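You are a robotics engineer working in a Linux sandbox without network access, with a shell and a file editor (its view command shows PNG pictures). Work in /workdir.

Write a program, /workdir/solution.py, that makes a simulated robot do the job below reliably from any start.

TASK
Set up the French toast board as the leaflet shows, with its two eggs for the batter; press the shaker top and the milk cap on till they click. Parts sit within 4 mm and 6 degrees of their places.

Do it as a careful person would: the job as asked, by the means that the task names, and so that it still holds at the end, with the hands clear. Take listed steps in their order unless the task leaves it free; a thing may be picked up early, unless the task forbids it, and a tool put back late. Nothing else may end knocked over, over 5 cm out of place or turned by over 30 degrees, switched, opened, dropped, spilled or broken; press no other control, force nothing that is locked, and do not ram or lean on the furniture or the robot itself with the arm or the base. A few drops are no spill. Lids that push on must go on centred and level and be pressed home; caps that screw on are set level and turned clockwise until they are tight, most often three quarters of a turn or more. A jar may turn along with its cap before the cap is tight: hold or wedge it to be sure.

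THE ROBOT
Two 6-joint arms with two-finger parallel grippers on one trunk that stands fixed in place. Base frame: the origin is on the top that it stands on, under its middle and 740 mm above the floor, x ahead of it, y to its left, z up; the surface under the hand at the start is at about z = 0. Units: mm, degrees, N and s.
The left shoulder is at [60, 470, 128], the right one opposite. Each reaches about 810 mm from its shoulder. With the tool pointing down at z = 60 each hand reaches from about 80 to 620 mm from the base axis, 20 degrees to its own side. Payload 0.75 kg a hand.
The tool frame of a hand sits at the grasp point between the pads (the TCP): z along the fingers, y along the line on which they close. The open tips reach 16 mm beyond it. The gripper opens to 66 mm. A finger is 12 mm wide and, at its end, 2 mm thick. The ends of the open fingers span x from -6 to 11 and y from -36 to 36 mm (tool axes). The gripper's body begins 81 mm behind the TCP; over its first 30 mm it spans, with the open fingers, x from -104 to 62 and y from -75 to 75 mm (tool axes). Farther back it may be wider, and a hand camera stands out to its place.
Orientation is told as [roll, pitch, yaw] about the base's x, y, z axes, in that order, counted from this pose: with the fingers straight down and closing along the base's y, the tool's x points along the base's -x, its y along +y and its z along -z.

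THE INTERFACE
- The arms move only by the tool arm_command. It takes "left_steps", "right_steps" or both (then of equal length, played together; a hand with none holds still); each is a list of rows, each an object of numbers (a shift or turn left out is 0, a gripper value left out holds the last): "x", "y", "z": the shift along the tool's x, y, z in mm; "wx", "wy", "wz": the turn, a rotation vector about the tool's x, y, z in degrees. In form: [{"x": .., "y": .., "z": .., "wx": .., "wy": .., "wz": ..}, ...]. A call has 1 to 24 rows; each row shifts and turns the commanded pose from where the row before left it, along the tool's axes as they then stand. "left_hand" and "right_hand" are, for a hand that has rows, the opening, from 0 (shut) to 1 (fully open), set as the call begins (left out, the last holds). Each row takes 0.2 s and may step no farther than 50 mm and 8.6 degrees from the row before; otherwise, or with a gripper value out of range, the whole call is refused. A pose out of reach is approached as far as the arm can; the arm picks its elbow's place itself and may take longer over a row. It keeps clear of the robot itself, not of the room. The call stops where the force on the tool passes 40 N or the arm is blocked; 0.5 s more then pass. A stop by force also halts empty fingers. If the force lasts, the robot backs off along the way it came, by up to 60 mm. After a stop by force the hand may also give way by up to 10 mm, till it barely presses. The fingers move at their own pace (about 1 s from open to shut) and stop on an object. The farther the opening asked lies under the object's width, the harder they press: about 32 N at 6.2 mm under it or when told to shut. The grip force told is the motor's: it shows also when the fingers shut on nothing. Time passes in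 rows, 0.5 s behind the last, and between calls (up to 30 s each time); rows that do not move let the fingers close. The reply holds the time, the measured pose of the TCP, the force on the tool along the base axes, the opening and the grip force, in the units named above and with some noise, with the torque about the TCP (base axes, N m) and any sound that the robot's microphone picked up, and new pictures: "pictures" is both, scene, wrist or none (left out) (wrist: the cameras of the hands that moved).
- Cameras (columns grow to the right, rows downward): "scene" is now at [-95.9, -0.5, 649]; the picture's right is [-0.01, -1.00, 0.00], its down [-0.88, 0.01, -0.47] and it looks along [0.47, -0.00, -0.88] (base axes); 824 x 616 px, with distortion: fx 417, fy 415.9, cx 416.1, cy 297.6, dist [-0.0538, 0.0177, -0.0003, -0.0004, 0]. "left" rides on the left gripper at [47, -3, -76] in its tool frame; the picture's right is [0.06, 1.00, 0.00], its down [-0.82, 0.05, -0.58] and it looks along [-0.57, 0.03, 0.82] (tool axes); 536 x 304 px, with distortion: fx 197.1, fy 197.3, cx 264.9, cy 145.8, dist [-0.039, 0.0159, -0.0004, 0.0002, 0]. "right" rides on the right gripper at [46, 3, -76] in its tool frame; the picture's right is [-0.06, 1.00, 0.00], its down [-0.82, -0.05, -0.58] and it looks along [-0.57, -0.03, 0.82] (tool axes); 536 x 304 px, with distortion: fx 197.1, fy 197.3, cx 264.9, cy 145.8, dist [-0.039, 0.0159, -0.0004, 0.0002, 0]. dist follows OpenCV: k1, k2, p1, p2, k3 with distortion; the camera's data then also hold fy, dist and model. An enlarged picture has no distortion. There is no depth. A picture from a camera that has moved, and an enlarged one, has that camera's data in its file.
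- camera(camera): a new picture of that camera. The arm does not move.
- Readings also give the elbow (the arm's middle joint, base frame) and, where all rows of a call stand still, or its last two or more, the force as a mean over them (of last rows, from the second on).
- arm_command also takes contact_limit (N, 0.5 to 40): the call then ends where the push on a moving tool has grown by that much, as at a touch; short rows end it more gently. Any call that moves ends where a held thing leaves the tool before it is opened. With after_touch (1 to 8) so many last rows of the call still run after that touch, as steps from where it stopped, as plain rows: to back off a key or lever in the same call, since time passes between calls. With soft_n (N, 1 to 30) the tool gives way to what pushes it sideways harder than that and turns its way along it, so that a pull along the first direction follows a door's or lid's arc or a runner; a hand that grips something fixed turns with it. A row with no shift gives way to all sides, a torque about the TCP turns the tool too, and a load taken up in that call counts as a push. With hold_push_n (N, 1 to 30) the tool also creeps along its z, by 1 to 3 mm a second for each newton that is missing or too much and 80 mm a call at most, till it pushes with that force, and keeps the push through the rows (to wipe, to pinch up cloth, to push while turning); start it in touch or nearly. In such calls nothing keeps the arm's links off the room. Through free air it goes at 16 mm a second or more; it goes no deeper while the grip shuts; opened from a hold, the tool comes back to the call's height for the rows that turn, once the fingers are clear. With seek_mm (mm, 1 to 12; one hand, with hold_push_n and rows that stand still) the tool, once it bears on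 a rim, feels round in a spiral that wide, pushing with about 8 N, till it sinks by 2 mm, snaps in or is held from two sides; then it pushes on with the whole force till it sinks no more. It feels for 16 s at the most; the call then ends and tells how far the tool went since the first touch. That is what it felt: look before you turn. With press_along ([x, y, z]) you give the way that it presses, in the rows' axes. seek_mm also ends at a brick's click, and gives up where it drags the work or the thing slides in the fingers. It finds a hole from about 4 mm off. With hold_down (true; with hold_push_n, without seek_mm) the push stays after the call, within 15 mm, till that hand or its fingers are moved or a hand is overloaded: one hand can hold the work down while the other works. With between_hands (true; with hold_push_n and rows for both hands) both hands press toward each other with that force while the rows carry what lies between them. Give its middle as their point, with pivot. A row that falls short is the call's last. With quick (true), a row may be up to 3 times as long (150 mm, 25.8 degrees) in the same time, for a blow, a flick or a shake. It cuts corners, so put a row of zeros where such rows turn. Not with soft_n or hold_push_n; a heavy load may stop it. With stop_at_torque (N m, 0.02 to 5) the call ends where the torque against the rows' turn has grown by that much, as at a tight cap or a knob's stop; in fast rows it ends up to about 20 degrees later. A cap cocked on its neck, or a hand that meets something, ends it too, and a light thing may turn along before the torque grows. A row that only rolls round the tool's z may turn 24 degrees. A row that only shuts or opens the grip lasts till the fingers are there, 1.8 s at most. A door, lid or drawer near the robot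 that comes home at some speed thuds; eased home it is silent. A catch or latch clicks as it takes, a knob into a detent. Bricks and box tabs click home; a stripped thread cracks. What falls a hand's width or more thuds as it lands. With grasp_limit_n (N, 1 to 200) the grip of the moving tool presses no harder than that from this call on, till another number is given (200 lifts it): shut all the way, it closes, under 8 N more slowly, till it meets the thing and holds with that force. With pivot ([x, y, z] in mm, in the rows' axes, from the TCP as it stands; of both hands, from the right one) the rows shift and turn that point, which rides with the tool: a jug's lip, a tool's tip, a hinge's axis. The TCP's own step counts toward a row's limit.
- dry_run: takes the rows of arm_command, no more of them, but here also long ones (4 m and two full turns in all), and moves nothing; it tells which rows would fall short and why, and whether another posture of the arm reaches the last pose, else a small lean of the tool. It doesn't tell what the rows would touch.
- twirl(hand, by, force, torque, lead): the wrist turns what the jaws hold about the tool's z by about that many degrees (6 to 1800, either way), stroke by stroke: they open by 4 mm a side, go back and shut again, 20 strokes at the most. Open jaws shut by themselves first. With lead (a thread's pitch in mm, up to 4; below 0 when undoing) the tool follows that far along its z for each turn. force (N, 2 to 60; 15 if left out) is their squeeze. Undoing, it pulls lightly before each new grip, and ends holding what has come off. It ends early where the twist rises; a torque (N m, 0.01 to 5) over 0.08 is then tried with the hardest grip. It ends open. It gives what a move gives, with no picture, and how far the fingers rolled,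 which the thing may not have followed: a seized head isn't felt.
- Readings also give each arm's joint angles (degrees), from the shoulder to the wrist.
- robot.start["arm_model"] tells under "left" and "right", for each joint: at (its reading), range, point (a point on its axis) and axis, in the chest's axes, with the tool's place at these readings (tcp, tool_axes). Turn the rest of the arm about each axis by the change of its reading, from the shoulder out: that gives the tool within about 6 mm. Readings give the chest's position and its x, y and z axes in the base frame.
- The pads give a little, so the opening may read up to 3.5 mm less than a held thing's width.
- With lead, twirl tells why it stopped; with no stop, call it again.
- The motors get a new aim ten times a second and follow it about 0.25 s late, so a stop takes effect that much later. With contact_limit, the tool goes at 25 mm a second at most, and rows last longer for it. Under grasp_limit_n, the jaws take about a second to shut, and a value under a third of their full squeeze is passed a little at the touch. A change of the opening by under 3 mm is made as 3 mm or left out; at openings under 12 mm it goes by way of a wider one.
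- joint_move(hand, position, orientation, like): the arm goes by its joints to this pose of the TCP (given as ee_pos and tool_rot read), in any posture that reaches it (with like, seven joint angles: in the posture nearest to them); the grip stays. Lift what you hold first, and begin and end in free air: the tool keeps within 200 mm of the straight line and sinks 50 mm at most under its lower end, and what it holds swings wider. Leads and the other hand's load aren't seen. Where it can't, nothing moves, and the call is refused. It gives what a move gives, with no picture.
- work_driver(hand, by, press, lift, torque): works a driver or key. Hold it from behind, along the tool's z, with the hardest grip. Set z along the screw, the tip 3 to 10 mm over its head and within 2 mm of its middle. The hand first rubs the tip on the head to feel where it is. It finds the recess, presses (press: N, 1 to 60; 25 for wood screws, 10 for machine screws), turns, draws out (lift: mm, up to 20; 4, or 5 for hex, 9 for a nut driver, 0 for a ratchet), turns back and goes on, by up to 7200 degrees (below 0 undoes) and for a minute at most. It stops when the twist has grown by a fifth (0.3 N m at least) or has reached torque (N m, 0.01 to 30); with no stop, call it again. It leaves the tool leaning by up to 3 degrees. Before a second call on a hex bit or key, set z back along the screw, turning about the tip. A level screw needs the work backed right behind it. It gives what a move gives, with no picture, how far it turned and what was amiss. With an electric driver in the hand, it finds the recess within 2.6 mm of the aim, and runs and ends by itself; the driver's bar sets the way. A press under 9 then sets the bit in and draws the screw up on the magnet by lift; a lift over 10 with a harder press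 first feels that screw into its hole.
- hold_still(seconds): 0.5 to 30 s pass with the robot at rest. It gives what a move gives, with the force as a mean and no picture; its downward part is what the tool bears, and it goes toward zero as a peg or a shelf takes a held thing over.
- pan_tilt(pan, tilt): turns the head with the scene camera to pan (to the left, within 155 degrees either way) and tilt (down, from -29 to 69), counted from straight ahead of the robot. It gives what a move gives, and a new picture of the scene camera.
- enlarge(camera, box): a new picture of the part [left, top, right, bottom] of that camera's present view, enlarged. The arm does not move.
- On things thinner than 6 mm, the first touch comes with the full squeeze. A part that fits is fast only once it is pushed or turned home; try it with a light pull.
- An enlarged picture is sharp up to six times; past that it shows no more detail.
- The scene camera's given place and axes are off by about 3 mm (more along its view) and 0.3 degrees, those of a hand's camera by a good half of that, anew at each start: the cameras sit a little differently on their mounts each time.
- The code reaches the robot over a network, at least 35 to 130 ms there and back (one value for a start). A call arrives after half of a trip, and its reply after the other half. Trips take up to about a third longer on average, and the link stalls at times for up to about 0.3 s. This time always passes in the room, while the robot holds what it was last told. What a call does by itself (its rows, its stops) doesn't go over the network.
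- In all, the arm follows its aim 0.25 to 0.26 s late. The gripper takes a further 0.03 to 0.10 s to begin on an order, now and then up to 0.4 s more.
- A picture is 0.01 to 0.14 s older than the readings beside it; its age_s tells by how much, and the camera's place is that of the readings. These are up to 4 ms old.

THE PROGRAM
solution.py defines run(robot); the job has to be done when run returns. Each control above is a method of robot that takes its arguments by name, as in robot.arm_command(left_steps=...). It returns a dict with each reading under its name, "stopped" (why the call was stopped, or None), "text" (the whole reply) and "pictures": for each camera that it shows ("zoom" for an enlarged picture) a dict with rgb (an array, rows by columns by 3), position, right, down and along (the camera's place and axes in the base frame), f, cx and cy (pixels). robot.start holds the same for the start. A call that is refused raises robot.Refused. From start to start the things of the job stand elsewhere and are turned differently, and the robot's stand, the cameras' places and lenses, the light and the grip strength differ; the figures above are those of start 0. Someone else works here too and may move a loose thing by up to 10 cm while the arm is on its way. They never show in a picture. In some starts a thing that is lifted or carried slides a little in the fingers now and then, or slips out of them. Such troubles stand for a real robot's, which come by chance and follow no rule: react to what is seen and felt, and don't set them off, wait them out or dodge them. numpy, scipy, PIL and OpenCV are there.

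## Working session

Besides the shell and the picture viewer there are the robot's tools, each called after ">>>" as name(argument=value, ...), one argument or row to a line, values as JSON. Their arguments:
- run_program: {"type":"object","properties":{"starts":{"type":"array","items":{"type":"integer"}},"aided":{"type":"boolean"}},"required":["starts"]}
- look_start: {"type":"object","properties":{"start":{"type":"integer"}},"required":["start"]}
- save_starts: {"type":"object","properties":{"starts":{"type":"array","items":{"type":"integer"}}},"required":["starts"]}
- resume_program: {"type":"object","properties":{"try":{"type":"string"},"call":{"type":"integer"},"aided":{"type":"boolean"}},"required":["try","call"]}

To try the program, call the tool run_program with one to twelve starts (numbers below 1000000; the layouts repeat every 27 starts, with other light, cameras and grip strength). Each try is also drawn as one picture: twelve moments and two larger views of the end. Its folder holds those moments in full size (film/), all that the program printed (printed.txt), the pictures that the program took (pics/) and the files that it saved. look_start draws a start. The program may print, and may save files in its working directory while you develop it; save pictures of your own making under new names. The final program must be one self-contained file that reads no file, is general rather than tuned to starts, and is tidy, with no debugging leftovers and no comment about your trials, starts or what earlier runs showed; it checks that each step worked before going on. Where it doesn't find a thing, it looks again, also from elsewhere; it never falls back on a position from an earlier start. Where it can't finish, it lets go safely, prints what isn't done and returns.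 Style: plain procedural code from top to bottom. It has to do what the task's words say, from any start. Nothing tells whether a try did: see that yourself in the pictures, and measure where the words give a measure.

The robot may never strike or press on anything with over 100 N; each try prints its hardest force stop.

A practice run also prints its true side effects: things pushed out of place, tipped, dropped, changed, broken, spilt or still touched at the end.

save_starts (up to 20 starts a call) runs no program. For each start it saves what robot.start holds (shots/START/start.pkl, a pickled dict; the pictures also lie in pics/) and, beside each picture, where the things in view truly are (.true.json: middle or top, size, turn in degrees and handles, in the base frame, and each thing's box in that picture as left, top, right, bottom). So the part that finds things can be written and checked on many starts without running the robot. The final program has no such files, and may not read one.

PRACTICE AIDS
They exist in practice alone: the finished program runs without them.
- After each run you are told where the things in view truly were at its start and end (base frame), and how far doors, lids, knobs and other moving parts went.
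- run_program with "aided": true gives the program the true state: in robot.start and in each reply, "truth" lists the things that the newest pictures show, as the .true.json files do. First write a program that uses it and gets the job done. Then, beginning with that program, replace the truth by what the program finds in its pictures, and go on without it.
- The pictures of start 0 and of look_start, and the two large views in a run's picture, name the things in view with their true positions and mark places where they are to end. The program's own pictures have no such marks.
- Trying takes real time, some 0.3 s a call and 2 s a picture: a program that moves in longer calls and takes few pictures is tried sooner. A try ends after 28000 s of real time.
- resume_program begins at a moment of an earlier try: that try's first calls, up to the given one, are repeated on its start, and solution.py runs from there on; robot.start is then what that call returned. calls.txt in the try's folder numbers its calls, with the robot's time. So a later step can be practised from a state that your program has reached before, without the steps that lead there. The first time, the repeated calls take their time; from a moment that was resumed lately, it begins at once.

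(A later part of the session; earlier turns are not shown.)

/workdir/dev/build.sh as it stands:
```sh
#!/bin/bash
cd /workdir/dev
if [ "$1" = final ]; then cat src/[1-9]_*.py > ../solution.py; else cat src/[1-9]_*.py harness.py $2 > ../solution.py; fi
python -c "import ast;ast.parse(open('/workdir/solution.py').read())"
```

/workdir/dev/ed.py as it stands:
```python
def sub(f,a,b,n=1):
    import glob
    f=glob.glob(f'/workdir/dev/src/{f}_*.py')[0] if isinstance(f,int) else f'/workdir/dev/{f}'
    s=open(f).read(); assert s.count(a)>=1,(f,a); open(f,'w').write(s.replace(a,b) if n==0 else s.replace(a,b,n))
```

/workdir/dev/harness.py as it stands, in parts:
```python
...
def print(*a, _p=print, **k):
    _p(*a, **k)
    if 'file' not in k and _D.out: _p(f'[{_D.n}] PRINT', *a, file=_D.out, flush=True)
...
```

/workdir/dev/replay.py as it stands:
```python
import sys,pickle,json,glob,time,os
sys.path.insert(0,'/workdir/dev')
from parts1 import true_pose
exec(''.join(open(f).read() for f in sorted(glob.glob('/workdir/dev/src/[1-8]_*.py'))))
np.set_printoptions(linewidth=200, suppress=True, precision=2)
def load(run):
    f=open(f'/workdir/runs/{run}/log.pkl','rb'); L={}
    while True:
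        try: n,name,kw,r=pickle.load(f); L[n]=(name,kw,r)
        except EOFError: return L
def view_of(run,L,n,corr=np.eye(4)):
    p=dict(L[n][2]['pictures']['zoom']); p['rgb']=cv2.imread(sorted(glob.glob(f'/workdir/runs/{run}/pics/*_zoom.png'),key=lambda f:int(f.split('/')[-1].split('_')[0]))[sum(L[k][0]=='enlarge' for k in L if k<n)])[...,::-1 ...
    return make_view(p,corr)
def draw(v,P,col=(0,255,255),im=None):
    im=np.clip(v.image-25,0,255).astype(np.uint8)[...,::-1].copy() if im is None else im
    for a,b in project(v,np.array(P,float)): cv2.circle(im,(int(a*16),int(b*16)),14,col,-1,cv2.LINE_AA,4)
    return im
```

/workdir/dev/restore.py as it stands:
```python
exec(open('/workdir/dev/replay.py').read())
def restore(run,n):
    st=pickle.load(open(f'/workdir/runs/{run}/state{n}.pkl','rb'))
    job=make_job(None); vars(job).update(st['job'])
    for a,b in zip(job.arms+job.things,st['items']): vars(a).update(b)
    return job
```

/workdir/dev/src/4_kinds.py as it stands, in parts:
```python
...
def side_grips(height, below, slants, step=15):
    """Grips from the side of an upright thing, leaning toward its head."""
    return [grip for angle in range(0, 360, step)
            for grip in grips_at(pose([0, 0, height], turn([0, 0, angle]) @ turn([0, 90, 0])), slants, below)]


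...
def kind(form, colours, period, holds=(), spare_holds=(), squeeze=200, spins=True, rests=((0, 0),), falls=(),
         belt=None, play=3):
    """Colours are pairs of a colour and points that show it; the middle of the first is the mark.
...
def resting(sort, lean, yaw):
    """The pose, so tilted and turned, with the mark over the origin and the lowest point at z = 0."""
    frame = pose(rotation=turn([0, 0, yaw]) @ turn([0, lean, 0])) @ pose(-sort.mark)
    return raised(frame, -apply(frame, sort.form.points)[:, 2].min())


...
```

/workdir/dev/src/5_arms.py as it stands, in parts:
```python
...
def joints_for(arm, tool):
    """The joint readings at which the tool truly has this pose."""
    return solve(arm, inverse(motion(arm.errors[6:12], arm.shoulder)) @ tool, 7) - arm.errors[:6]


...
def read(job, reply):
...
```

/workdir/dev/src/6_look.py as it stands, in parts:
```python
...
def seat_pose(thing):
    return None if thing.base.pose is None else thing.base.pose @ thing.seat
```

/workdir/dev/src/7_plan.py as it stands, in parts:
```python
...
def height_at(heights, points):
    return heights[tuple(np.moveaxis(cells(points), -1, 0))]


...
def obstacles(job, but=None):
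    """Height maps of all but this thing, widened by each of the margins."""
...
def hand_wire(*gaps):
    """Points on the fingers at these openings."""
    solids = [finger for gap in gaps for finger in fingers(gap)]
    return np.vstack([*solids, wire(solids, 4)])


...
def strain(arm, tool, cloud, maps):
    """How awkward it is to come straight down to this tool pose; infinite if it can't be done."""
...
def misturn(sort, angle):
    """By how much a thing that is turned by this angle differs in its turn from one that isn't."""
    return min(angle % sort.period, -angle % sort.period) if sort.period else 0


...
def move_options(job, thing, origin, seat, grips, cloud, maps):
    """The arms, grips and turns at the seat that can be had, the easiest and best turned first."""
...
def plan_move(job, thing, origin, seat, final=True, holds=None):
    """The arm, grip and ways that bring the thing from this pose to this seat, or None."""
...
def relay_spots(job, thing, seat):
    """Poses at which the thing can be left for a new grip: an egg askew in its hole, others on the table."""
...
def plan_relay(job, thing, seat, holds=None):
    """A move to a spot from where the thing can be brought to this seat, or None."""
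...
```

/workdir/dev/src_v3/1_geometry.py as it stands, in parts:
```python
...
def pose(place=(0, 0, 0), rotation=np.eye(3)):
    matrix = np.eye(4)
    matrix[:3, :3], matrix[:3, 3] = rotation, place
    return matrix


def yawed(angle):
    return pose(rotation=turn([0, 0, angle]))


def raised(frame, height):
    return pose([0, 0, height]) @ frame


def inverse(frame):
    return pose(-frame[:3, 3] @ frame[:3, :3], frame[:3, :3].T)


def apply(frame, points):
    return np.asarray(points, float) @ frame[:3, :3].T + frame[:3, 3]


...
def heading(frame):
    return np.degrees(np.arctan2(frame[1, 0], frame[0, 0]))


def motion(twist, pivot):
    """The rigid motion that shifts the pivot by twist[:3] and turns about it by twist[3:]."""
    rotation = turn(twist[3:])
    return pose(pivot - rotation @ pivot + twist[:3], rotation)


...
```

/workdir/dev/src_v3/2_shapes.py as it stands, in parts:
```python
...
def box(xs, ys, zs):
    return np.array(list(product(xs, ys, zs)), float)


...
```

```bash
cd /workdir/dev; cat > t.py <<'E'
exec(open('restore.py').read())
in_reach=lambda *a: True
job=restore('031_start74',663); f=job.parts[-1]; seat=seat_pose(f)
print(f.pose.round(2), seat.round(1))
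maps=obstacles(job,f)
def opts(origin):
    out=[]
    for width,grips in f.kind.holds[1:]:
        for spare in (22,11):
            gap=width+spare; cloud=hand_wire(gap,(gap+width)/2,width); t=time.time()
            o=move_options(job,f,origin,seat,grips,cloud,maps); out.append(len(o))
    return out
t=time.time(); print(opts(f.pose),time.time()-t)
# which grips fit at the seat
for width,grips in f.kind.holds[1:]:
    cloud=hand_wire(width+22,width+11,width)
    for arm in job.arms:
        res=[]
        for k,g in enumerate(grips[:10]):
            c=[(round(strain(arm,seat@yawed(y)@g,cloud,maps),1),y) for y in range(0,360,15)]
            c=[x for x in c if x[0]<np.inf]
            res.append((k,[f'{y}:{s}' for s,y in c]))
        print(arm.name,[r for r in res if r[1]])
heights=maps[-1]; sort=f.kind
spots=[pose(spot) @ resting(sort, 90, yaw) for spot in box(range(120, 470, 60), range(-360, 361, 60), (0,)) for yaw in range(0,360,45)]
spots = [spot for spot in spots if not height_at(heights, apply(spot, sort.form.points)).any()]
print(len(spots))
for s in spots:
    t=time.time(); p=plan_move(job,f,s,seat)
    if p:
        q=plan_move(job,f,f.pose,s,False)
        print(apply(s,sort.mark)[:2].round(),round(np.degrees(np.arctan2(s[1,2],s[0,2]))),p.arm.name,joints_for(p.arm,s@p.grip).round(),joints_for(p.arm,p.goal@p.grip).round(),round(misturn(sort,heading(inverse(seat)@p.goal))),q and q.arm.name,round(time.time()-t,1),flush=True)
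E
timeout 550 python t.py
```

```text
[[ -0.01  -0.    -1.   304.74]
 [ -0.     1.    -0.    79.61]
 [  1.     0.    -0.01   5.42]
 [  0.     0.     0.     1.  ]] [[   1.     0.     0.   486.2]
 [  -0.     1.     0.  -162.4]
 [   0.     0.     1.    30.3]
 [   0.     0.     0.     1. ]]
[0, 0, 0, 0] 0.4605751037597656
left []
right [(0, ['0:2.3', '15:4.6', '75:2.2', '90:1.2', '105:1.3', '120:1.6', '135:5.1', '345:4.2']), (1, ['30:6.3', '75:2.3', '90:1.2', '105:1.2', '120:4.5']), (2, ['75:2.7', '90:2.5', '105:1.6', '120:2.0', '135:8.4']), (3, ['75:2.7', '90:1.5', '105:1.6']), (4, ['75:3.1', '90:3.0', '105:2.1', '120:5.5']), (5, ['75:3.1', '90:2.0', '105:2.1']), (6, ['75:3.9', '90:2.7', '105:3.9']), (7, ['75:3.8', '90:2.7', '105:3.8']), (8, ['75:7.1', '90:5.0']), (9, ['75:4.9', '90:4.9'])]
left []
right [(0, ['0:2.3', '15:4.5', '75:2.2', '90:1.2', '105:1.3', '120:1.6', '135:6.9', '345:4.2']), (1, ['30:6.3', '75:2.3', '90:1.2', '105:1.2', '120:2.6', '345:4.2']), (2, ['75:2.7', '90:1.5', '105:1.6', '120:2.0', '135:10.5']), (3, ['75:2.7', '90:1.5', '105:1.6']), (4, ['75:3.1', '90:2.0', '105:2.1', '120:5.5']), (5, ['75:3.1', '90:1.9', '105:2.1']), (6, ['75:3.8', '90:2.7', '105:3.9']), (7, ['75:3.8', '90:2.7', '105:3.8']), (8, ['75:5.1', '90:4.0']), (9, ['75:4.9', '90:3.9'])]
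83
[ 120. -300.] 0 right [  36.   16.  134.   29.   78. -163.] [ 49.  24.  90. -42.  56. -95.] 15 None 1.3
[ 120. -300.] 135 right [103.  17. 131. -25.  80. 163.] [ 49.  24.  90. -42.  56. -95.] 15 None 1.3
[ 120. -300.] 180 right [125.   7. 151. -44.  67. 159.] [ 49.  24.  90. -42.  56. -95.] 15 None 1.2
[ 120. -300.] -45 right [  13.    4.  155.   49.   64. -161.] [ 49.  24.  90. -42.  56. -95.] 15 None 1.2
[ 120. -240.] 0 right [ 61.  -1. 138.  17.  52.  50.] [  22.   22.  122.  128.   48. -151.] 60 None 1.3
[ 120. -240.] 180 right [117.  12. 141. -49.  68. 153.] [ 49.  24.  90. -42.  56. -95.] 15 None 1.2
[ 120. -240.] -45 right [  29.    7.  151.   61.   61. -155.] [ 49.  24.  90. -42.  56. -95.] 15 None 1.2
[120. 180.] -135 right [ 92.  55.  46. -23.  62.  54.] [15. 37. 83. 66. 77. 63.] 75 None 1.3
[120. 180.] -90 right [ 83.  42.  75.   9.  26. -14.] [17. 34. 81. 56. 73. 71.] 75 None 1.3
[120. 180.] -45 right [ 70.  54.  58.  58.  57. -94.] [ 49.  24.  90. -42.  56. -95.] 15 None 1.4
[120. 240.] -90 right [ 83.  49.  68.  23.  13. -27.] [ 49.  24.  90. -42.  56. -95.] 15 None 1.3
[ 180. -360.] 90 right [ 68.  18. 129. -17.  83. 168.] [ 49.  24.  90. -42.  56. -95.] 15 None 1.3
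[ 180. -360.] 135 right [ 92.  10. 145. -34.  72. 162.] [ 49.  24.  90. -42.  56. -95.] 15 None 1.3
[ 180. -300.] 135 right [ 86.   7. 137. -30.  67. -29.] [  17.   34.   81.   56.   73. -109.] 75 None 1.3
[ 180. -240.] 0 right [ 51.   4. 131.  15.  56.  42.] [  22.   22.  122.  128.   48. -151.] 60 None 1.4
[ 180. -240.] 180 right [ 77.  -5. 143. -22.  42. -86.] [  22.   22.  122.  128.   48. -151.] 60 None 1.4
[180. 120.] -135 right [ 85.  41.  73. -24.  47.  54.] [15. 37. 83. 66. 77. 63.] 75 None 1.4
[180. 180.] -135 right [ 91.  47.  72. -63.  39.  90.] [ 49.  24.  90. -42.  56. -95.] 15 None 1.5
[180. 180.] -90 right [ 77.  44.  71.  17.  29. -25.] [17. 34. 81. 56. 73. 71.] 75 None 1.4
[180. 180.] -45 right [ 65.  60.  46.  55.  65. -91.] [ 49.  24.  90. -42.  56. -95.] 15 None 1.4
[180. 240.] -135 right [ 90.  62.  42. -50.  47.  71.] [ 49.  24.  90. -42.  56. -95.] 15 None 1.4
[180. 240.] -90 right [ 77.  52.  64.  36.  17. -42.] [ 49.  24.  90. -42.  56. -95.] 15 None 1.4
[ 240. -240.] 180 right [ 64.  -2. 139. -21.  39. -99.] [  22.   22.  122.  128.   48. -151.] 60 None 1.4
[240. 120.] 180 right [ 90.  65.  36. -52.  83.  98.] [ 49.  24.  90. -42.  56. -95.] 15 None 1.4
[ 300. -240.] 180 right [ 61.   2. 139. -46.  35. -81.] [  24.   17.  118.  108.   33. -129.] 60 None 1.4
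```

```bash
cd /workdir/dev; cat > e.py <<'E'
from ed import sub
sub(7,'''    form, maps = thing.kind.form, obstacles(job, thing)
    crowded''','''    form, maps = thing.kind.form, obstacles(job, thing)
    origin = raised(origin, max(-apply(origin, form.points)[:, 2].min(), 0))
    crowded''')
E
python e.py; cat > t.py <<'E'
exec(open('restore.py').read())
in_reach=lambda *a: True
rng=np.random.default_rng(0)
for run,n in (('031_start74',619),('031_start74',663),('031_start128',619)):
    job=restore(run,n); f=job.parts[-1]; seat=seat_pose(f); base=f.pose; out=[]
    for k in range(8):
        P=motion(rng.normal(size=6)*[2,2,1,.7,.7,2.5]*(k>0),apply(base,f.kind.mark))@base@yawed(rng.normal()*8*(k>0))
        p=plan_move(job,f,P,seat)
        out.append(None if p is None else (p.arm.name[0],round(misturn(f.kind,heading(inverse(seat)@p.goal)))))
    print(run,n,out,flush=True)
E
timeout 550 python t.py
```

```text
031_start74 619 [('r', 75), ('r', 15), None, None, ('r', 15), None, ('r', 75), ('r', 15)]
031_start74 663 [('r', 15), None, ('r', 15), None, None, None, None, ('r', 15)]
031_start128 619 [None, None, ('r', 15), ('r', 15), None, None, ('r', 15), ('r', 60)]
```

```bash
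cd /workdir/dev; cat > e.py <<'E'
from ed import sub
sub(7,'''box(range(140, 470, 40), range(-200, 201, 40), (0,))''','''box(range(140, 470, 50), range(-350, 351, 50), (0,))''')
sub(7,'''[250, 0, 0]))[:40]''','''[250, 0, 0]))[:100]''')
sub(7,'''    """A move to a spot from where the thing can be brought to this seat, or None."""
    for spot in relay_spots(job, thing, seat):
        plan = plan_move(job, thing, thing.pose, spot, False, holds)
        if plan and plan_move(job, thing, plan.goal, seat):
            return plan
    return None
''','''    """A move to a spot from where the thing can be brought to this seat, or None.
    Best is a spot where that still holds if the thing lands a little askew."""
    nudges = [(3, 3, 0, 0, 0, 5), (-3, -3, 0, 0, 0, -5), (3, -3, 0, 0, 0, -5), (-3, 3, 0, 0, 0, 5)]
    second_best = None
    for spot in relay_spots(job, thing, seat):
        plan = plan_move(job, thing, spot, seat) and plan_move(job, thing, thing.pose, spot, False, holds)
        askew = [motion(np.array(nudge), apply(spot, thing.kind.mark)) @ spot @ yawed(1.5 * nudge[5]) for nudge in nudges]
        if plan and all(plan_move(job, thing, frame, seat) for frame in askew):
            return plan
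        second_best = second_best or plan
    return second_best
''')
E
python e.py; cat > t.py <<'E'
exec(open('restore.py').read())
in_reach=lambda *a: True
rng=np.random.default_rng(0)
for run,n in (('031_start74',566),('031_start74',663),('031_start128',566)):
    job=restore(run,n); f=job.parts[-1]; seat=seat_pose(f); t=time.time()
    p=plan_relay(job,f,seat); base=p.goal; out=[]
    print(p.arm.name,apply(base,f.kind.mark).round(),base[:3,2].round(2),base[:3,0].round(2),joints_for(p.arm,p.goal@p.grip).round(),round(time.time()-t))
    for k in range(8):
        P=motion(rng.normal(size=6)*[2,2,1,.7,.7,2.5]*(k>0),apply(base,f.kind.mark))@base@yawed(rng.normal()*8*(k>0))
        p=plan_move(job,f,P,seat)
        out.append(None if p is None else (p.arm.name[0],round(misturn(f.kind,heading(inverse(seat)@p.goal)))))
    print(run,n,out,flush=True)
E
timeout 570 python t.py
```

```text
left [240. 100.   7.] [-1.  0.  0.] [ 0. -0.  1.] [ 73.  18. 110. -20.  51. -95.] 93
031_start74 566 [('r', 15), ('r', 15), ('r', 15), None, ('r', 15), ('r', 0), ('r', 0), ('r', 15)]
left [240. 100.   7.] [-1.  0.  0.] [ 0. -0.  1.] [ 73.  18. 109. -20.  52.  85.] 96
031_start74 663 [('r', 15), ('r', 15), ('r', 15), ('r', 15), ('r', 15), ('r', 15), None, ('r', 15)]Traceback (most recent call last):
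  File "/workdir/dev/t.py", line 5, in <module>
    job=restore(run,n); f=job.parts[-1]; seat=seat_pose(f); t=time.time()
  File "<string>", line 3, in restore
FileNotFoundError: [Errno 2] No such file or directory: '/workdir/runs/031_start128/state566.pkl'
```

```bash
cd /workdir/dev; cat > e.py <<'E'
from ed import sub
sub(7,'''    nudges = [(3, 3, 0, 0, 0, 5), (-3, -3, 0, 0, 0, -5), (3, -3, 0, 0, 0, -5), (-3, 3, 0, 0, 0, 5)]
''','''    nudges = np.array([(1, 1, 0, 0, 0, 1), (-1, -1, 0, 0, 0, 1), (1, -1, 0, 0, 0, -1), (-1, 1, 0, 0, 0, -1)]) * 8
''')
sub(7,'''        askew = [motion(np.array(nudge), apply(spot, thing.kind.mark)) @ spot @ yawed(1.5 * nudge[5]) for nudge in nudges]
''','''        askew = [motion(nudge, apply(spot, thing.kind.mark)) @ spot @ yawed(nudge[0]) for nudge in nudges]
''')
E
python e.py; sed -i "s/,('031_start74',663),('031_start128',566))/,)/" t.py; sed -i "s/out.append(None if p is None else (p.arm.name\[0\],/out.append(None if p is None else (joints_for(p.arm,p.origin@p.grip).round().tolist(),/" t.py; timeout 570 python t.py
```

```text
left [240. 100.   7.] [-1.  0.  0.] [ 0. -0.  1.] [ 73.  18. 110. -20.  51. -95.] 89
031_start74 566 [([90.0, 58.0, 50.0, -53.0, 79.0, 104.0], 15), ([90.0, 63.0, 41.0, -52.0, 85.0, 105.0], 15), ([90.0, 55.0, 56.0, -54.0, 75.0, 106.0], 15), None, ([90.0, 58.0, 50.0, -53.0, 79.0, 102.0], 15), ([89.0, 58.0, 50.0, -52.0, 79.0, 108.0], 0), ([89.0, 54.0, 58.0, -54.0, 73.0, 104.0], 0), ([89.0, 64.0, 38.0, -51.0, 87.0, 98.0], 15)]
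```

```bash
cd /workdir/dev; cat > e.py <<'E'
from ed import sub
sub(4,'''*((14.6, side_grips(56, below, (52, 45, 38, 28, 15))) for below in (8.5, 5.8))],''','''*((14.6, side_grips(56, below, (52, 45, 38, 28, 15), step)) for below, step in ((8.5, 15), (5.8, 5)))],''')
E
python e.py; timeout 280 python t.py; cat > t2.py <<'E'
exec(open('restore.py').read())
in_reach=lambda *a: True
rng=np.random.default_rng(0)
for run,n in (('031_start74',619),('031_start74',663),('031_start128',619)):
    job=restore(run,n); f=job.parts[-1]; seat=seat_pose(f); base=f.pose; out=[]; t=time.time()
    for k in range(8):
        P=motion(rng.normal(size=6)*[2,2,1,.7,.7,2.5]*(k>0),apply(base,f.kind.mark))@base@yawed(rng.normal()*8*(k>0))
        p=plan_move(job,f,P,seat)
        out.append(None if p is None else (p.arm.name[0],round(misturn(f.kind,heading(inverse(seat)@p.goal)))))
    print(run,n,out,round(time.time()-t),flush=True)
E
timeout 280 python t2.py
```

```text
left [240. 100.   7.] [-1.  0.  0.] [ 0. -0.  1.] [ 73.  18. 110. -20.  51. -95.] 12
031_start74 566 [([90.0, 58.0, 50.0, -53.0, 79.0, 104.0], 15), ([90.0, 63.0, 41.0, -52.0, 85.0, 105.0], 15), ([90.0, 55.0, 56.0, -54.0, 75.0, 106.0], 15), ([89.0, 57.0, 52.0, -53.0, 78.0, 108.0], 15), ([90.0, 58.0, 50.0, -53.0, 79.0, 102.0], 15), ([89.0, 58.0, 50.0, -52.0, 79.0, 108.0], 0), ([89.0, 51.0, 63.0, -56.0, 68.0, 110.0], 0), ([89.0, 60.0, 46.0, -52.0, 81.0, 105.0], 15)]
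031_start74 619 [('r', 75), ('r', 15), ('r', 15), ('r', 15), ('r', 15), ('r', 15), ('r', 75), ('r', 15)] 7
031_start74 663 [('r', 15), ('r', 0), ('r', 15), ('r', 15), ('r', 60), ('r', 60), ('r', 15), ('r', 15)] 7
031_start128 619 [None, ('r', 30), ('r', 15), ('r', 15), ('r', 0), ('r', 15), ('r', 15), ('r', 60)] 7
```

```bash
cd /workdir/dev; cp -r src src_v4; cat src/2_*.py src/3_*.py
```

```text
# Shapes, each in its own frame with z up from its foot

def ring(radius, z, at=(0, 0), across=None):
    angles = np.radians(np.arange(0, 360, 6))
    return np.column_stack([at[0] + radius * np.cos(angles),
                            at[1] + (across or radius) * np.sin(angles), z + 0 * angles])


def lathe(*profile, at=(0, 0)):
    return np.vstack([ring(radius, z, at) for radius, z in profile])


def rectangle(a, b, z, at=(0, 0), corner=0):
    angles = np.linspace(0, np.pi / 2, 5 if corner else 1)
    arc = np.column_stack([np.cos(angles), np.sin(angles)]) * corner + [a - corner, b - corner]
    outline = np.vstack([arc, arc[::-1] * [-1, 1], -arc, arc[::-1] * [1, -1]]) + at
    return np.column_stack([outline, np.full(len(outline), z)])


def box(xs, ys, zs):
    return np.array(list(product(xs, ys, zs)), float)


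def labels(radius, half_angle, low, high):
    angles = np.radians(np.linspace(-half_angle, half_angle, 17))
    arc = radius * np.column_stack([np.sin(angles), np.cos(angles), 0 * angles])
    outline = np.vstack([arc + [0, 0, low], arc[::-1] + [0, 0, high]])
    return [outline, outline * [-1, -1, 1]]


def shape(hulls=(), lines=(), blocks=(), hollow=False):
    """Hulls are convex solids whose outline shows, blocks only take up room, lines are edges."""
    solids = []
    for points in blocks if hollow else [*hulls, *blocks]:
        planes = np.unique(ConvexHull(points).equations.round(4), axis=0)
        middle = points.mean(0)
        solids.append(Record(points=points, planes=planes, middle=middle,
                             radius=np.linalg.norm(points - middle, axis=1).max()))
    return Record(hulls=hulls, lines=lines, solids=solids,
                  points=np.vstack([*hulls, *lines, *blocks]))


BOARD_TOP, HOLE_FLOOR, ROW = 30.3, 16, -68
OVALS, EGG_HOLES = [(-95, 45), (95, 45)], [(-165, ROW), (-100, ROW)]
MILK_HOLE, SQUARE_HOLE, VANILLA_HOLE, TUBE = (-22, ROW), (54, ROW), (118, ROW), (172.2, ROW)
TUBE_TOP = 72
TUB_FOOT = ring(52.3, 3.3, across=38.5)
TUB_RIM = ring(82.2, 66.3 + 11.5 * ring(1, 0)[:, 0] ** 2, across=53.7)
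FORK_HEAD = np.array([(0, y, z) for y, z in [
    (2.9, 91), (2.9, 118), (11.7, 132), (11.7, 140), (10.2, 176), (8.5, 176), (7, 140),
    (5.5, 140), (4, 176), (2.3, 176), (0.7, 140)]], float)
FORK_OUTLINE = np.vstack([FORK_HEAD, FORK_HEAD[::-1] * [1, -1, 1]])
SHAKER_LABEL = box((20.8,), (-18, 18), (18.5, 47.9))[[0, 1, 3, 2]]

BOARD = shape(
    lines=[rectangle(200, 110, BOARD_TOP), rectangle(22, 22, BOARD_TOP, SQUARE_HOLE),
           *(ring(59.2, BOARD_TOP, at, 43.8) for at in OVALS),
           *(ring(21.3, BOARD_TOP, at) for at in EGG_HOLES),
           ring(27.5, BOARD_TOP, MILK_HOLE), ring(18.2, BOARD_TOP, VANILLA_HOLE),
           ring(12.2, TUBE_TOP, TUBE), ring(8.6, TUBE_TOP - 1.8, TUBE)],
    blocks=[box((-200, 200), (-110, 110), (0, BOARD_TOP)),
            lathe((12.2, BOARD_TOP), (12.2, TUBE_TOP - 4), at=TUBE)])
TRAY = shape(
    [np.vstack([rectangle(104.3, 154.3, z, corner=12) for z in (0.5, 11)])], hollow=True,
    blocks=[box((-100, 100), (-150, 150), (0, 4)),
            *(box((s * 99.5, s * 103.5), (-148, 148), (0, 11.4)) for s in (1, -1)),
            *(box((-98, 98), (s * 149.5, s * 153.5), (0, 11.4)) for s in (1, -1))])
TUB = shape([np.vstack([ring(49.3, 0, across=35.5), TUB_FOOT, TUB_RIM])], [TUB_RIM])
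EGG = shape([lathe(*((22 * np.sin(a) * (1 + 0.104 * np.cos(a)), 28.5 * (1 - np.cos(a)))
                     for a in np.linspace(0.05, np.pi - 0.05, 21)))])
MILK = shape([lathe((22.5, 0), (26, 3.5), (26, 66.2), (21.4, 78), (16, 92.6)),
              lathe((16, 92.6), (16, 103.4)), lathe((17.5, 103.4), (17.5, 109.2), (16, 110.7))],
             labels(26, 60, 24.3, 56))
SHAKER = shape([np.vstack([rectangle(17, 17, 0), rectangle(20.8, 20.8, 3.8, corner=3.8),
                           rectangle(20.8, 20.8, 63.6, corner=3.8), rectangle(17, 17, 67.4)]),
                lathe((16.9, 67.4), (16.9, 78.5), (16, 79.4))],
               [ring(14.6, 79.4), *(apply(yawed(a), SHAKER_LABEL) for a in range(0, 360, 90))])
VANILLA = shape([lathe((14.4, 0), (17.1, 2.7), (17.1, 56), (14.2, 62), (10.9, 66), (9, 69.4)),
                 lathe((10.9, 74.2), (10.9, 88.3), (10.2, 89))], labels(17.1, 61, 20.2, 45.7))
CAP = shape([lathe((20.5, 0), (20.5, 12.2))], [ring(20.5, 12.2)])
TOP = shape([lathe((19.7, 0), (19.7, 16.4))], [ring(19.7, 16.4)])
FORK = shape([lathe((4.9, 0), (7.3, 2.8), (7.3, 87.4), (5.3, 91.3))], [FORK_OUTLINE])


def fingers(gap):
    finger = np.vstack([box((-5, 9), (0, 3), (16.5,)), box((-22, 30), (0, 38), (-62, -81))])
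    return [(finger + [0, gap / 2, 0]) * [1, side, 1] for side in (1, -1)]


GRIPPER_BODY = [box((-26, 26), (-75, 75), (-111, -81)), box((-104, -26), (-23, 23), (-165, -81)),
                box((26, 62), (-16, 16), (-111, -78)), box((-32, 32), (-38, 38), (-225, -111))]


# Matching shapes to pictures. A body is a pair of a shape and its pose.

def make_view(picture, correction):
    axes = np.column_stack([picture[key] for key in ("right", "down", "along")])
    frame = correction @ pose(picture["position"], Rotation.from_matrix(axes).as_matrix())
    image = cv2.GaussianBlur(picture["rgb"].astype(np.float32) + 25, (0, 0), 0.8)
    slope = (cv2.Sobel(image, -1, 1, 0) + 1j * cv2.Sobel(image, -1, 0, 1)) / (8 * image)
    grain = (slope ** 2).sum(2) / ((np.abs(slope) ** 2).sum(2) + 0.04 ** 2)
    return Record(frame=frame, image=image, size=np.array(image.shape[1::-1]), f=picture["f"],
                  centre=np.array([picture["cx"], picture["cy"]]),
                  grain=np.dstack([grain.real, grain.imag]).astype(np.float32))


def project(view, points):
    local = (points - view.frame[:3, 3]) @ view.frame[:3, :3]
    return view.centre + view.f * local[..., :2] / np.maximum(local[..., 2:], 1)


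def in_picture(view, pixels, margin=3):
    return ((pixels > margin) & (pixels < view.size - 1 - margin)).all(-1)


def sample(image, pixels):
    spots = pixels.reshape(-1, *pixels.shape[-2:]).astype(np.float32)
    values = cv2.remap(image, spots, None, cv2.INTER_LINEAR, borderMode=cv2.BORDER_REPLICATE)
    return values.reshape(pixels.shape[:-1] + image.shape[2:])


def hidden(points, eye, bodies):
    covered = np.zeros(len(points), bool)
    for form, frame in bodies:
        local, origin = apply(inverse(frame), points), apply(inverse(frame), eye)
        rays = unit(local - origin)
        for solid in form.solids:
            miss = np.linalg.norm(np.cross(solid.middle - origin, rays), axis=1)
            near = np.flatnonzero((miss < solid.radius) & ~covered)
            normals, offsets = solid.planes[:, :3], solid.planes[:, 3] + 0.5
            at_point, at_eye = local[near] @ normals.T + offsets, normals @ origin + offsets
            cut = at_point / (at_point - at_eye + 1e-9)
            enters = np.where(at_point > at_eye, cut, 0).max(1, initial=0)
            leaves = np.where(at_point > at_eye, 1, cut).min(1, initial=1)
            covered[near] = (enters < leaves) & (at_eye > 0).any()
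    return covered


def edge_points(view, bodies, others=(), spacing=5):
    """Points on the bodies' edges that the view shows, their normals in it, and which lie on hulls."""
    eye = view.frame[:3, 3]
    loops = [apply(frame, line) for form, frame in bodies for line in form.lines]
    on_lines = sum(map(len, loops))
    for form, frame in bodies:
        for hull in form.hulls:
            points = apply(frame, hull)
            ahead = unit(points.mean(0) - eye)
            side = unit(np.cross(ahead, [0.3, 0.5, 0.8]))
            flat = (points - eye) @ np.column_stack([side, np.cross(ahead, side)])
            flat *= 1000 / np.maximum((points - eye) @ ahead, 1)[:, None]
            loops.append(points[cv2.convexHull(flat.astype(np.float32), returnPoints=False)[:, 0]])
    starts = np.vstack(loops)
    spans = np.vstack([np.roll(loop, -1, 0) for loop in loops]) - starts
    counts = (np.linalg.norm(spans, axis=1) / 3).astype(int) + 1
    steps = np.repeat(spans / counts[:, None], counts, 0)
    starts = np.repeat(starts, counts, 0) + steps * np.concatenate([*map(np.arange, counts)])[:, None]
    begin, end = project(view, starts), project(view, starts + steps)
    lengths = np.linalg.norm(end - begin, axis=1) * in_picture(view, begin)
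    lengths *= (starts - eye) @ view.frame[:3, 2] > 45
    run = np.cumsum(lengths)
    marks = np.arange(spacing / 2, run[-1], spacing)
    k = np.searchsorted(run, marks)
    points = starts[k] + steps[k] * (1 - (run[k] - marks) / lengths[k])[:, None]
    shown = in_picture(view, project(view, points)) & ~hidden(points, eye, [*bodies, *others])
    return points[shown], unit(end - begin)[k][shown, ::-1] * [1, -1], k[shown] >= counts[:on_lines].sum()


def edge_offsets(view, pixels, normals, reach):
    """How far along each normal the likeliest edge of the picture lies, and its contrast."""
    offsets = np.arange(-reach - 1.5, reach + 1.6, 0.5)
    along = np.arange(-2, 3)[:, None, None] * (normals[:, ::-1] * [1, -1])[:, None, None]
    grid = pixels[:, None, None] + along + offsets[:, None] * normals[:, None, None]
    profile = sample(view.image, grid).mean(1)
    profile /= profile.mean(1, keepdims=True)
    slope, offsets = np.linalg.norm(profile[:, 2:] - profile[:, :-2], axis=2), offsets[2:-2]
    before, peak, after = slope[:, :-2], slope[:, 1:-1], slope[:, 2:]
    worth = (peak >= before) * (peak > after) * np.sqrt(peak) * np.exp(-(offsets / reach) ** 2)
    best = np.arange(len(pixels)), worth.argmax(1)
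    before, peak, after = before[best], peak[best], after[best]
    fine = 0.25 * (before - after) / np.minimum(before - 2 * peak + after, -1e-9)
    return offsets[best[1]] + fine * (worth[best] > 0), peak * (worth[best] > 0)


def alignment(grain, pixels, normals):
    """How well the picture's edges at these pixels run across these normals, from -1 to 1."""
    doubled = np.column_stack([normals[:, 0] ** 2 - normals[:, 1] ** 2, 2 * normals.prod(1)])
    return (sample(grain, pixels) * doubled).sum(-1)


def agreement(views, bodies, others):
    """The alignment at each point of the bodies' edges in the views."""
    scores = [np.zeros(0)]
    for view in views:
        points, normals, _ = edge_points(view, bodies, others, 3)
        if len(points):
            scores.append(alignment(view.grain, project(view, points), normals))
    return np.concatenate(scores)


def pixel_rates(view, points, pivot):
    pixels = project(view, points)
    rates = [project(view, apply(motion(twist, pivot), points)) - pixels for twist in np.eye(6) / 100]
    return pixels, 100 * np.stack(rates, -1)


def rough_match(views, bodies, others, pivot, spread):
    """Tries random motions, ever finer, and gives the one that lays most edges onto edges."""
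    sights = []
    for view in views:
        points, normals, _ = edge_points(view, bodies, others)
        if len(points) >= 10:
            few = slice(None, None, len(points) // 150 + 1)
            pixels, rates = pixel_rates(view, points[few], pivot)
            sights.append((view, pixels, normals[few], rates @ spread))
    size = spread.shape[1]
    if not sights:
        return np.zeros(size)
    rates = np.concatenate([sight[3] for sight in sights])
    gains, modes = np.linalg.eigh(np.einsum("nai,naj->ij", rates, rates) / len(rates))
    random = np.random.default_rng(0)
    trials = 1.3 * random.normal(size=(5000, size)) * np.linspace(0, 1, 5000)[:, None] ** 0.2
    for blur in np.geomspace(max(np.sqrt(gains.sum()) / 5, 1.2), 1.2, 4):
        grains = [cv2.GaussianBlur(sight[0].grain, (0, 0), blur) for sight in sights]
        for _ in range(3):
            score = sum(alignment(grain, pixels + np.einsum("nai,mi->mna", rates, trials), normals).sum(1)
                        for grain, (_, pixels, normals, rates) in zip(grains, sights))
            best = trials[np.argsort(-score * np.exp(-0.01 * (trials ** 2).sum(1)))[:50]]
            strides = np.minimum(0.5 * blur / np.sqrt(np.abs(gains) + 1e-9), 0.4)
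            trials = np.vstack([best, np.repeat(best, 16, 0) + random.normal(size=(800, size)) * strides @ modes.T])
    return best[0]


def rarity(normals, chosen):
    """Weights for the chosen edge points by which all directions of edges count alike."""
    return chosen / (15 + (np.abs(normals @ normals[chosen].T) > 0.95).sum(1))


def match(views, bodies, others, pivot, spread):
    """Moves the bodies together till their edges fit the views.

    The motion is the twist spread @ amounts about the pivot, with amounts about 1 in size. Gives
    that motion, the amounts, their covariance, and the shares of all edge points and of those on the
    outlines that were found.
    """
    amounts = rough_match(views, bodies, others, pivot, spread)
    for reach in (5, 3, 2, 2):
        change = motion(spread @ amounts, pivot)
        parts = []
        for view in views:
            points, normals, outer = edge_points(view, [(form, change @ frame) for form, frame in bodies], others)
            if len(points) >= 10:
                pixels, rates = pixel_rates(view, points, apply(change, pivot))
                parts.append((np.einsum("na,nai->ni", normals, rates) @ spread,
                              *edge_offsets(view, pixels, normals, reach), alignment(view.grain, pixels, normals),
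                              rarity(normals, outer >= 0), rarity(normals, outer)))
        if not parts:
            return Record(change=np.eye(4), share=0, outline=0, count=0)
        rates, offsets, contrast, aligned, all_edges, outlines = map(np.concatenate, zip(*parts))
        step = np.zeros(len(amounts))
        for _ in range(4):
            misfit = (offsets - rates @ step) / (reach / 3.5)
            weights = 0.25 * contrast ** 2 / (contrast ** 2 + 0.04 ** 2) / (1 + misfit ** 2) ** 2
            information = rates.T @ (rates * weights[:, None]) + np.eye(len(amounts))
            step = np.linalg.solve(information, rates.T @ (weights * offsets) - amounts)
        amounts = amounts + step
    found = (np.abs(offsets - rates @ step) < 1.2) & (aligned > 0.1)
    return Record(change=motion(spread @ amounts, pivot), amounts=amounts, covariance=np.linalg.inv(information),
                  share=found @ all_edges / all_edges.sum(), outline=found @ outlines / max(outlines.sum(), 1),
                  count=len(found))
```

```bash
cd /workdir/dev; cat src/6_*.py; awk 'length>120{print FILENAME": "FNR": "length}' src/*.py; ./build.sh dev
```

```text
# Finding things. A thing whose place isn't known has the pose None.

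REGIONS = [box((40, 600), ys, (0, 60)) for ys in ((100, 620), (-320, 320), (-620, -100))]
# How far a thing's tilt is in doubt, once it is measured and after it may have fallen
KNOWN_LEAN, ANY_LEAN = 0.2, 9


def body(thing):
    return thing.kind.form, thing.pose


def known_bodies(job, but=None):
    return [body(thing) for thing in job.things if thing.pose is not None and thing is not but]


def robot_bodies(job):
    return [part for arm in job.arms for part in arm_bodies(arm)]


def scene_view(job, points):
    """An enlarged view of the scene camera that takes in these points."""
    whole = job.whole
    local = (points - whole["position"]) @ np.column_stack([whole["right"], whole["down"], whole["along"]])
    flat = local[:, :2] / local[:, 2:]
    flat *= 1 + whole["dist"][0] * (flat ** 2).sum(1, keepdims=True)
    pixels, size = flat * whole["f"] + [whole["cx"], whole["cy"]], np.array(whole["rgb"].shape[1::-1])
    half = size * np.clip(((np.ptp(pixels, axis=0) + 24) / size).max(), 1 / 6, 1) / 2
    middle = np.clip((pixels.min(0) + pixels.max(0)) / 2, half, size - half)
    reply = job.robot.enlarge(camera="scene", box=[int(x) for x in (*middle - half, *middle + half)])
    return make_view(reply["pictures"]["zoom"], job.level)


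def close_view(job, thing, frame):
    return scene_view(job, apply(frame, thing.kind.form.points))


def hand_view(job, arm, but=None):
    """The view of the hand's camera. Where it sees the known things corrects the arm's errors."""
    read(job, job.robot.hold_still(seconds=0.5))
    picture = job.robot.enlarge(camera=arm.name, box=[48, 0, 488, 250])["pictures"]["zoom"]
    correction, pivot = camera_correction(arm, arm.errors), tool_pose(arm)[:3, 3]
    view = make_view(picture, correction)
    rates = np.column_stack([twist_of(correction @ inverse(camera_correction(arm, arm.errors + nudge)), pivot)
                             for nudge in np.eye(18) / 100]) * 100
    root = np.linalg.cholesky(arm.covariance + np.diag(ERROR_DRIFT ** 2))
    others = arm_bodies(arm)[3:]
    if arm.held is not None or but is not None and but.pose is not None:
        others.append((but.kind.form, but.pose if arm.held is None else tool_pose(arm) @ arm.held))
    fit = match([view], known_bodies(job, but), others, pivot, rates @ root)
    if fit.share > 0.5 and fit.count > 40:
        arm.errors = arm.errors + root @ fit.amounts
        arm.covariance = root @ fit.covariance @ root.T
        view.frame = camera_correction(arm, arm.errors) @ inverse(correction) @ view.frame
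    return view


def outline_score(view, form, frame, others):
    """How well the outline of a thing that is turned like this fits the view, here or nearby."""
    points, normals, _ = edge_points(view, [(form, frame)], others)
    shifts = box(np.arange(-4, 4.1, 0.5), np.arange(-4, 4.1, 0.5), (0,)) @ view.frame[:3, :3].T
    if len(points) < 10:
        return 0
    return alignment(view.grain, project(view, points + shifts[:, None]), normals).mean(1).max()


def fit_thing(job, thing, guess, views, shift, lift, lean, spin):
    """The pose that fits the views, within about these mm and degrees of the guess, and how well.
    Trust is the milder measure, for a thing that is expected there: bare metal may not show.
    An egg looks much alike whichever way it lies, so if its tilt is in doubt, all tilts are tried."""
    sort, others = thing.kind, known_bodies(job, thing) + robot_bodies(job)
    fit = match(views, [(sort.form, guess)], others, apply(guess, sort.mark),
                np.diag([shift, shift, lift, lean, lean, spin]))
    if sort.form is EGG and lean >= 1 and 0.2 < fit.share < 0.95:
        frames = sorted(tumbled(sort, fit.change @ guess, range(20, 180, 15), 20),
                        key=lambda frame: -sum(outline_score(view, EGG, frame, others) for view in views))
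        fits = [match(views, [(EGG, frame)], others, apply(frame, sort.middle), np.diag([2.5] * 3 + [6] * 3))
                for frame in frames[:6]]
        best = np.argmax([other.share for other in fits])
        if fits[best].share > fit.share + 0.08:
            fit, guess = fits[best], frames[best]
    share, outline = (fit.share, fit.outline) if fit.count >= 20 else (0, 0)
    return Record(pose=fit.change @ guess, share=share, trust=max(share, outline - 0.1))


def label_contrast(view, sort, frame, others):
    """How much the labels of a bottle with this pose differ from the bare wall between them."""
    points = apply(frame, sort.belt)
    pixels, sight = project(view, points), unit(view.frame[:3, 3] - points)
    facing = (unit(sort.belt * [1, 1, 0]) @ frame[:3, :3].T * sight).sum(1)
    shown = (facing > 0.15) & in_picture(view, pixels) & ~hidden(points, view.frame[:3, 3], others)
    printed = np.abs(unit(sort.belt[shown, :2])[:, 1]) > 0.5
    if printed.all() or not printed.any():
        return 0
    tones = np.log(sample(view.image, pixels))[shown]
    return printed.var() * shown.sum() * np.sum((tones[printed].mean(0) - tones[~printed].mean(0)) ** 2)


def best_turned(job, thing, frame, views):
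    sort, others = thing.kind, known_bodies(job, thing) + robot_bodies(job)
    frames = [frame @ yawed(angle) for angle in range(0, sort.period or 1, 3)]
    if sort.belt is None:
        return max(frames, key=lambda turned: agreement(views, [(sort.form, turned)], others).sum())
    return max(frames, key=lambda turned: sum(label_contrast(view, sort, turned, others) for view in views))


def table_tone(views):
    grid = box(range(80, 520, 10), range(-560, 560, 10), (0,))
    colours = np.vstack([sample(view.image, project(view, grid))[in_picture(view, project(view, grid))]
                         for view in views])
    reddest = colours[:, 0] > np.percentile(colours[:, 0], 60)
    return np.log(np.median(colours[reddest], axis=0) - 10)


def has_colour(values, table, colour):
    tone = (np.log(values - 10) - table) @ np.array([[1, 0, 0], [-1, -1, 1], [0, 1, 0]])
    low, high = np.transpose(colour)
    return ((tone > low) & (tone < high)).all(-1)


def colour_shares(view, table, sort, frame, shifts):
    """For each shift of a thing from this pose, the share of its colours that the view shows."""
    return np.mean([has_colour(sample(view.image, project(view, apply(frame, points) + shifts[:, None])),
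                               table, colour).mean(1) for colour, points in sort.colours], axis=0)


def free_spots(job, sort, step):
    """Points of a grid on the table, the trays and the board, where a thing of this kind may be."""
    grid = box(np.arange(-20, 640, step), np.arange(-640, 640, step), (0,))
    ground = relief([body(thing) for thing in job.things if thing.pose is not None and not thing.kind.holds])
    if not sort.holds:
        return grid[height_at(cv2.dilate(ground, np.ones((50, 50))), grid) == 0]
    grid[:, 2] = height_at(ground, grid)
    return grid[height_at(relief(known_bodies(job)), grid) <= grid[:, 2]]


def guesses(job, sort, rests, view, table):
    """Poses at which the view shows the colours and outline of this kind, with scores and handicaps."""
    eye, size = view.frame[:3, 3], np.ptp(sort.form.points, axis=0).max()
    step, turn_step = (3, 1000 / size if size > 150 else 15) if sort.holds else (8, 3)
    stride = step * view.f / (1.15 * eye[2])
    coloured = has_colour(view.image, table, sort.colours[0][0]).astype(np.float32)
    coloured = cv2.blur(coloured, (int((4 if sort.holds else 20) * stride) + 1,) * 2)
    grain = cv2.GaussianBlur(view.grain, (0, 0), stride / 2.5)
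    grid, found = free_spots(job, sort, step), []
    for lean, foot in rests:
        rise = foot + apply(resting(sort, lean, 0), sort.mark)[2]
        handicap = 0.12 * ((lean, foot) != rests[0])
        spots = grid + [0, 0, rise]
        pixels = project(view, spots)
        columns, rows = np.clip(pixels.round().astype(int), 0, view.size - 1).T
        spots = spots[in_picture(view, pixels, 5 * stride) & (coloured[rows, columns] > 0.2)]
        if sort.holds:
            spots = spots[~hidden(spots, eye, known_bodies(job) + robot_bodies(job))]
        patches = spots[:, :2] // (40 * step) @ [1000, 1]
        for patch in np.unique(patches):
            group = spots[patches == patch]
            middle, trials = group.mean(0), []
            for yaw in np.arange(0, 360 if lean % 180 else sort.period or 1, turn_step):
                frame = pose(middle + [0, 0, foot - rise]) @ resting(sort, lean, yaw)
                shares = colour_shares(view, table, sort, frame, group - middle)
                shifts, shares = (group - middle)[shares > 0.35], shares[shares > 0.35]
                if not len(shifts):
                    continue
                points, normals, _ = edge_points(view, [(sort.form, frame)], (), 2 * stride)
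                if len(points) >= 10:
                    scores = alignment(grain, project(view, points + shifts[:, None]), normals).sum(1)
                    scores = scores / (len(points) + 5) + shares / 2
                    trials.append((scores.max() - handicap, pose(shifts[scores.argmax()]) @ frame, handicap))
            found += sorted(trials, key=lambda trial: -trial[0])[:1]
    return found


def refine(job, thing, guess, views, lean, any_turn):
    """Fits the thing to close views, if so wished at whatever turn about its own axis."""
    lift, spin = (1.5 + lean / 3, 6) if thing.kind.holds else (0.3, 1.5)
    fit = fit_thing(job, thing, guess, views, 4, lift, lean, spin)
    if fit.trust < 0.25:
        return fit
    guess = best_turned(job, thing, fit.pose, views) if any_turn else fit.pose
    return fit_thing(job, thing, guess, views, 2.5, lift / 2, lean, spin / 2)


def strayed(thing, frame):
    """How far this pose is from where the thing was last known to be."""
    return 0 if thing.last is None else np.linalg.norm((frame - thing.last)[:2, 3])


def search(job, thing, views, from_scene):
    """Looks for the thing in the views, and checks the likeliest places more closely."""
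    sort, table = thing.kind, table_tone(views)
    rests = [*sort.rests, *((lean, 0) for lean in sort.falls if thing.lean == ANY_LEAN)]
    found = [guess for view in views for guess in guesses(job, sort, rests, view, table)]
    if sort.form is FORK and thing.lean == ANY_LEAN:  # its head may mirror anything and lie at either end
        found += [(score - 0.1, guess @ motion(np.r_[0, 0, 0, 0, 180, 0], sort.mark), handicap)
                  for score, guess, handicap in found]
    found.sort(key=lambda guess: strayed(thing, guess[1]) / 1500 - guess[0])
    best, tried = 0.55 if sort.holds else 0.3, []
    for _, guess, handicap in found:
        if best > 0.85 - 0.04 * len(tried) or len(tried) == 7 + 5 * (thing.lean == ANY_LEAN):
            break
        if any((np.abs(guess - other)[:3] < [0.3, 0.3, 0.3, 5]).all() for other in tried):
            continue
        tried.append(guess)
        close = [close_view(job, thing, guess), *(thing.glimpses if from_scene else views)]
        fit = refine(job, thing, guess, close, thing.lean, bool(sort.holds))
        best_view = close[0] if from_scene else views[0]
        shown, whole = (len(agreement([best_view], [(sort.form, fit.pose)], others))
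                        for others in (known_bodies(job, thing) + robot_bodies(job), ()))
        colours = colour_shares(best_view, table, sort, fit.pose, np.zeros((1, 3)))[0]
        worth = fit.share + (colours - 0.8) * (1 if sort.holds else len(sort.colours)) / 3 - handicap / 2
        if shown > 0.4 * whole and worth > best:
            best, thing.pose = worth, fit.pose


def level_by_board(job, views):
    """Corrects the scene camera so that the board lies flat on the table."""
    board = job.board
    seen = fit_thing(job, board, board.pose, [close_view(job, board, board.pose)], 3, 3, 0.4, 1).pose
    board.pose = pose([*seen[:2, 3], 0]) @ yawed(heading(seen))
    job.level = board.pose @ inverse(seen) @ job.level
    for view in views:
        view.frame = board.pose @ inverse(seen) @ view.frame


def likeness(job, thing, views):
    """How well the views agree with the thing's pose: 1 if they don't show it, 0 if it has none."""
    if thing.pose is None:
        return 0
    scores = agreement(views, [body(thing)], known_bodies(job, thing) + robot_bodies(job))
    return scores.mean() if len(scores) > 20 else 1


def recheck(job, thing, views):
    """If the thing has moved, fits it anew near where it was or at its seat, or else forgets its pose."""
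    before, like = thing.pose, likeness(job, thing, views)
    sure, possible = (0.55, 0.3) if thing.kind.holds else (0.7, 0.7)
    if like >= sure:
        return
    places = [] if before is None else [(before, thing.lean)]
    if thing.tried and seat_pose(thing) is not None:
        turns = range(0, thing.kind.period if thing.kind.spins else 0, 45)
        places += [(seat_pose(thing) @ yawed(angle), 1) for angle in turns or (0,)]
    for guess, lean in places:
        fit = refine(job, thing, guess, [close_view(job, thing, guess), *thing.glimpses], lean, guess is not before)
        thing.pose = fit.pose
        if fit.trust > 0.6 and likeness(job, thing, views) > possible:
            thing.lean = lean
            return
    thing.pose = before if like > possible else None


def survey(job):
    """Checks with the scene camera that all things are where they were, and finds those that aren't."""
    views = [scene_view(job, region) for region in REGIONS]
    for things in ([job.board], job.trays, job.parts, job.trays):
        for thing in things:
            recheck(job, thing, views)
        for thing in sorted(things, key=lambda thing: list(KINDS).index(thing.name)):
            if thing.pose is None:
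                search(job, thing, views, True)
                if thing is job.board and thing.pose is not None:
                    level_by_board(job, views)
            if thing.pose is None and thing.last is not None and thing.kind.holds and thing.lean < ANY_LEAN:
                thing.lean = ANY_LEAN
                search(job, thing, views, True)
            thing.last, thing.glimpses = thing.last if thing.pose is None else thing.pose, []


def seat_pose(thing):
    return None if thing.base.pose is None else thing.base.pose @ thing.seat


src/4_kinds.py: 43: 125
src/4_kinds.py: 99: 130
src/4_kinds.py: 121: 121
src/7_plan.py: 32: 123
src/7_plan.py: 158: 127
```

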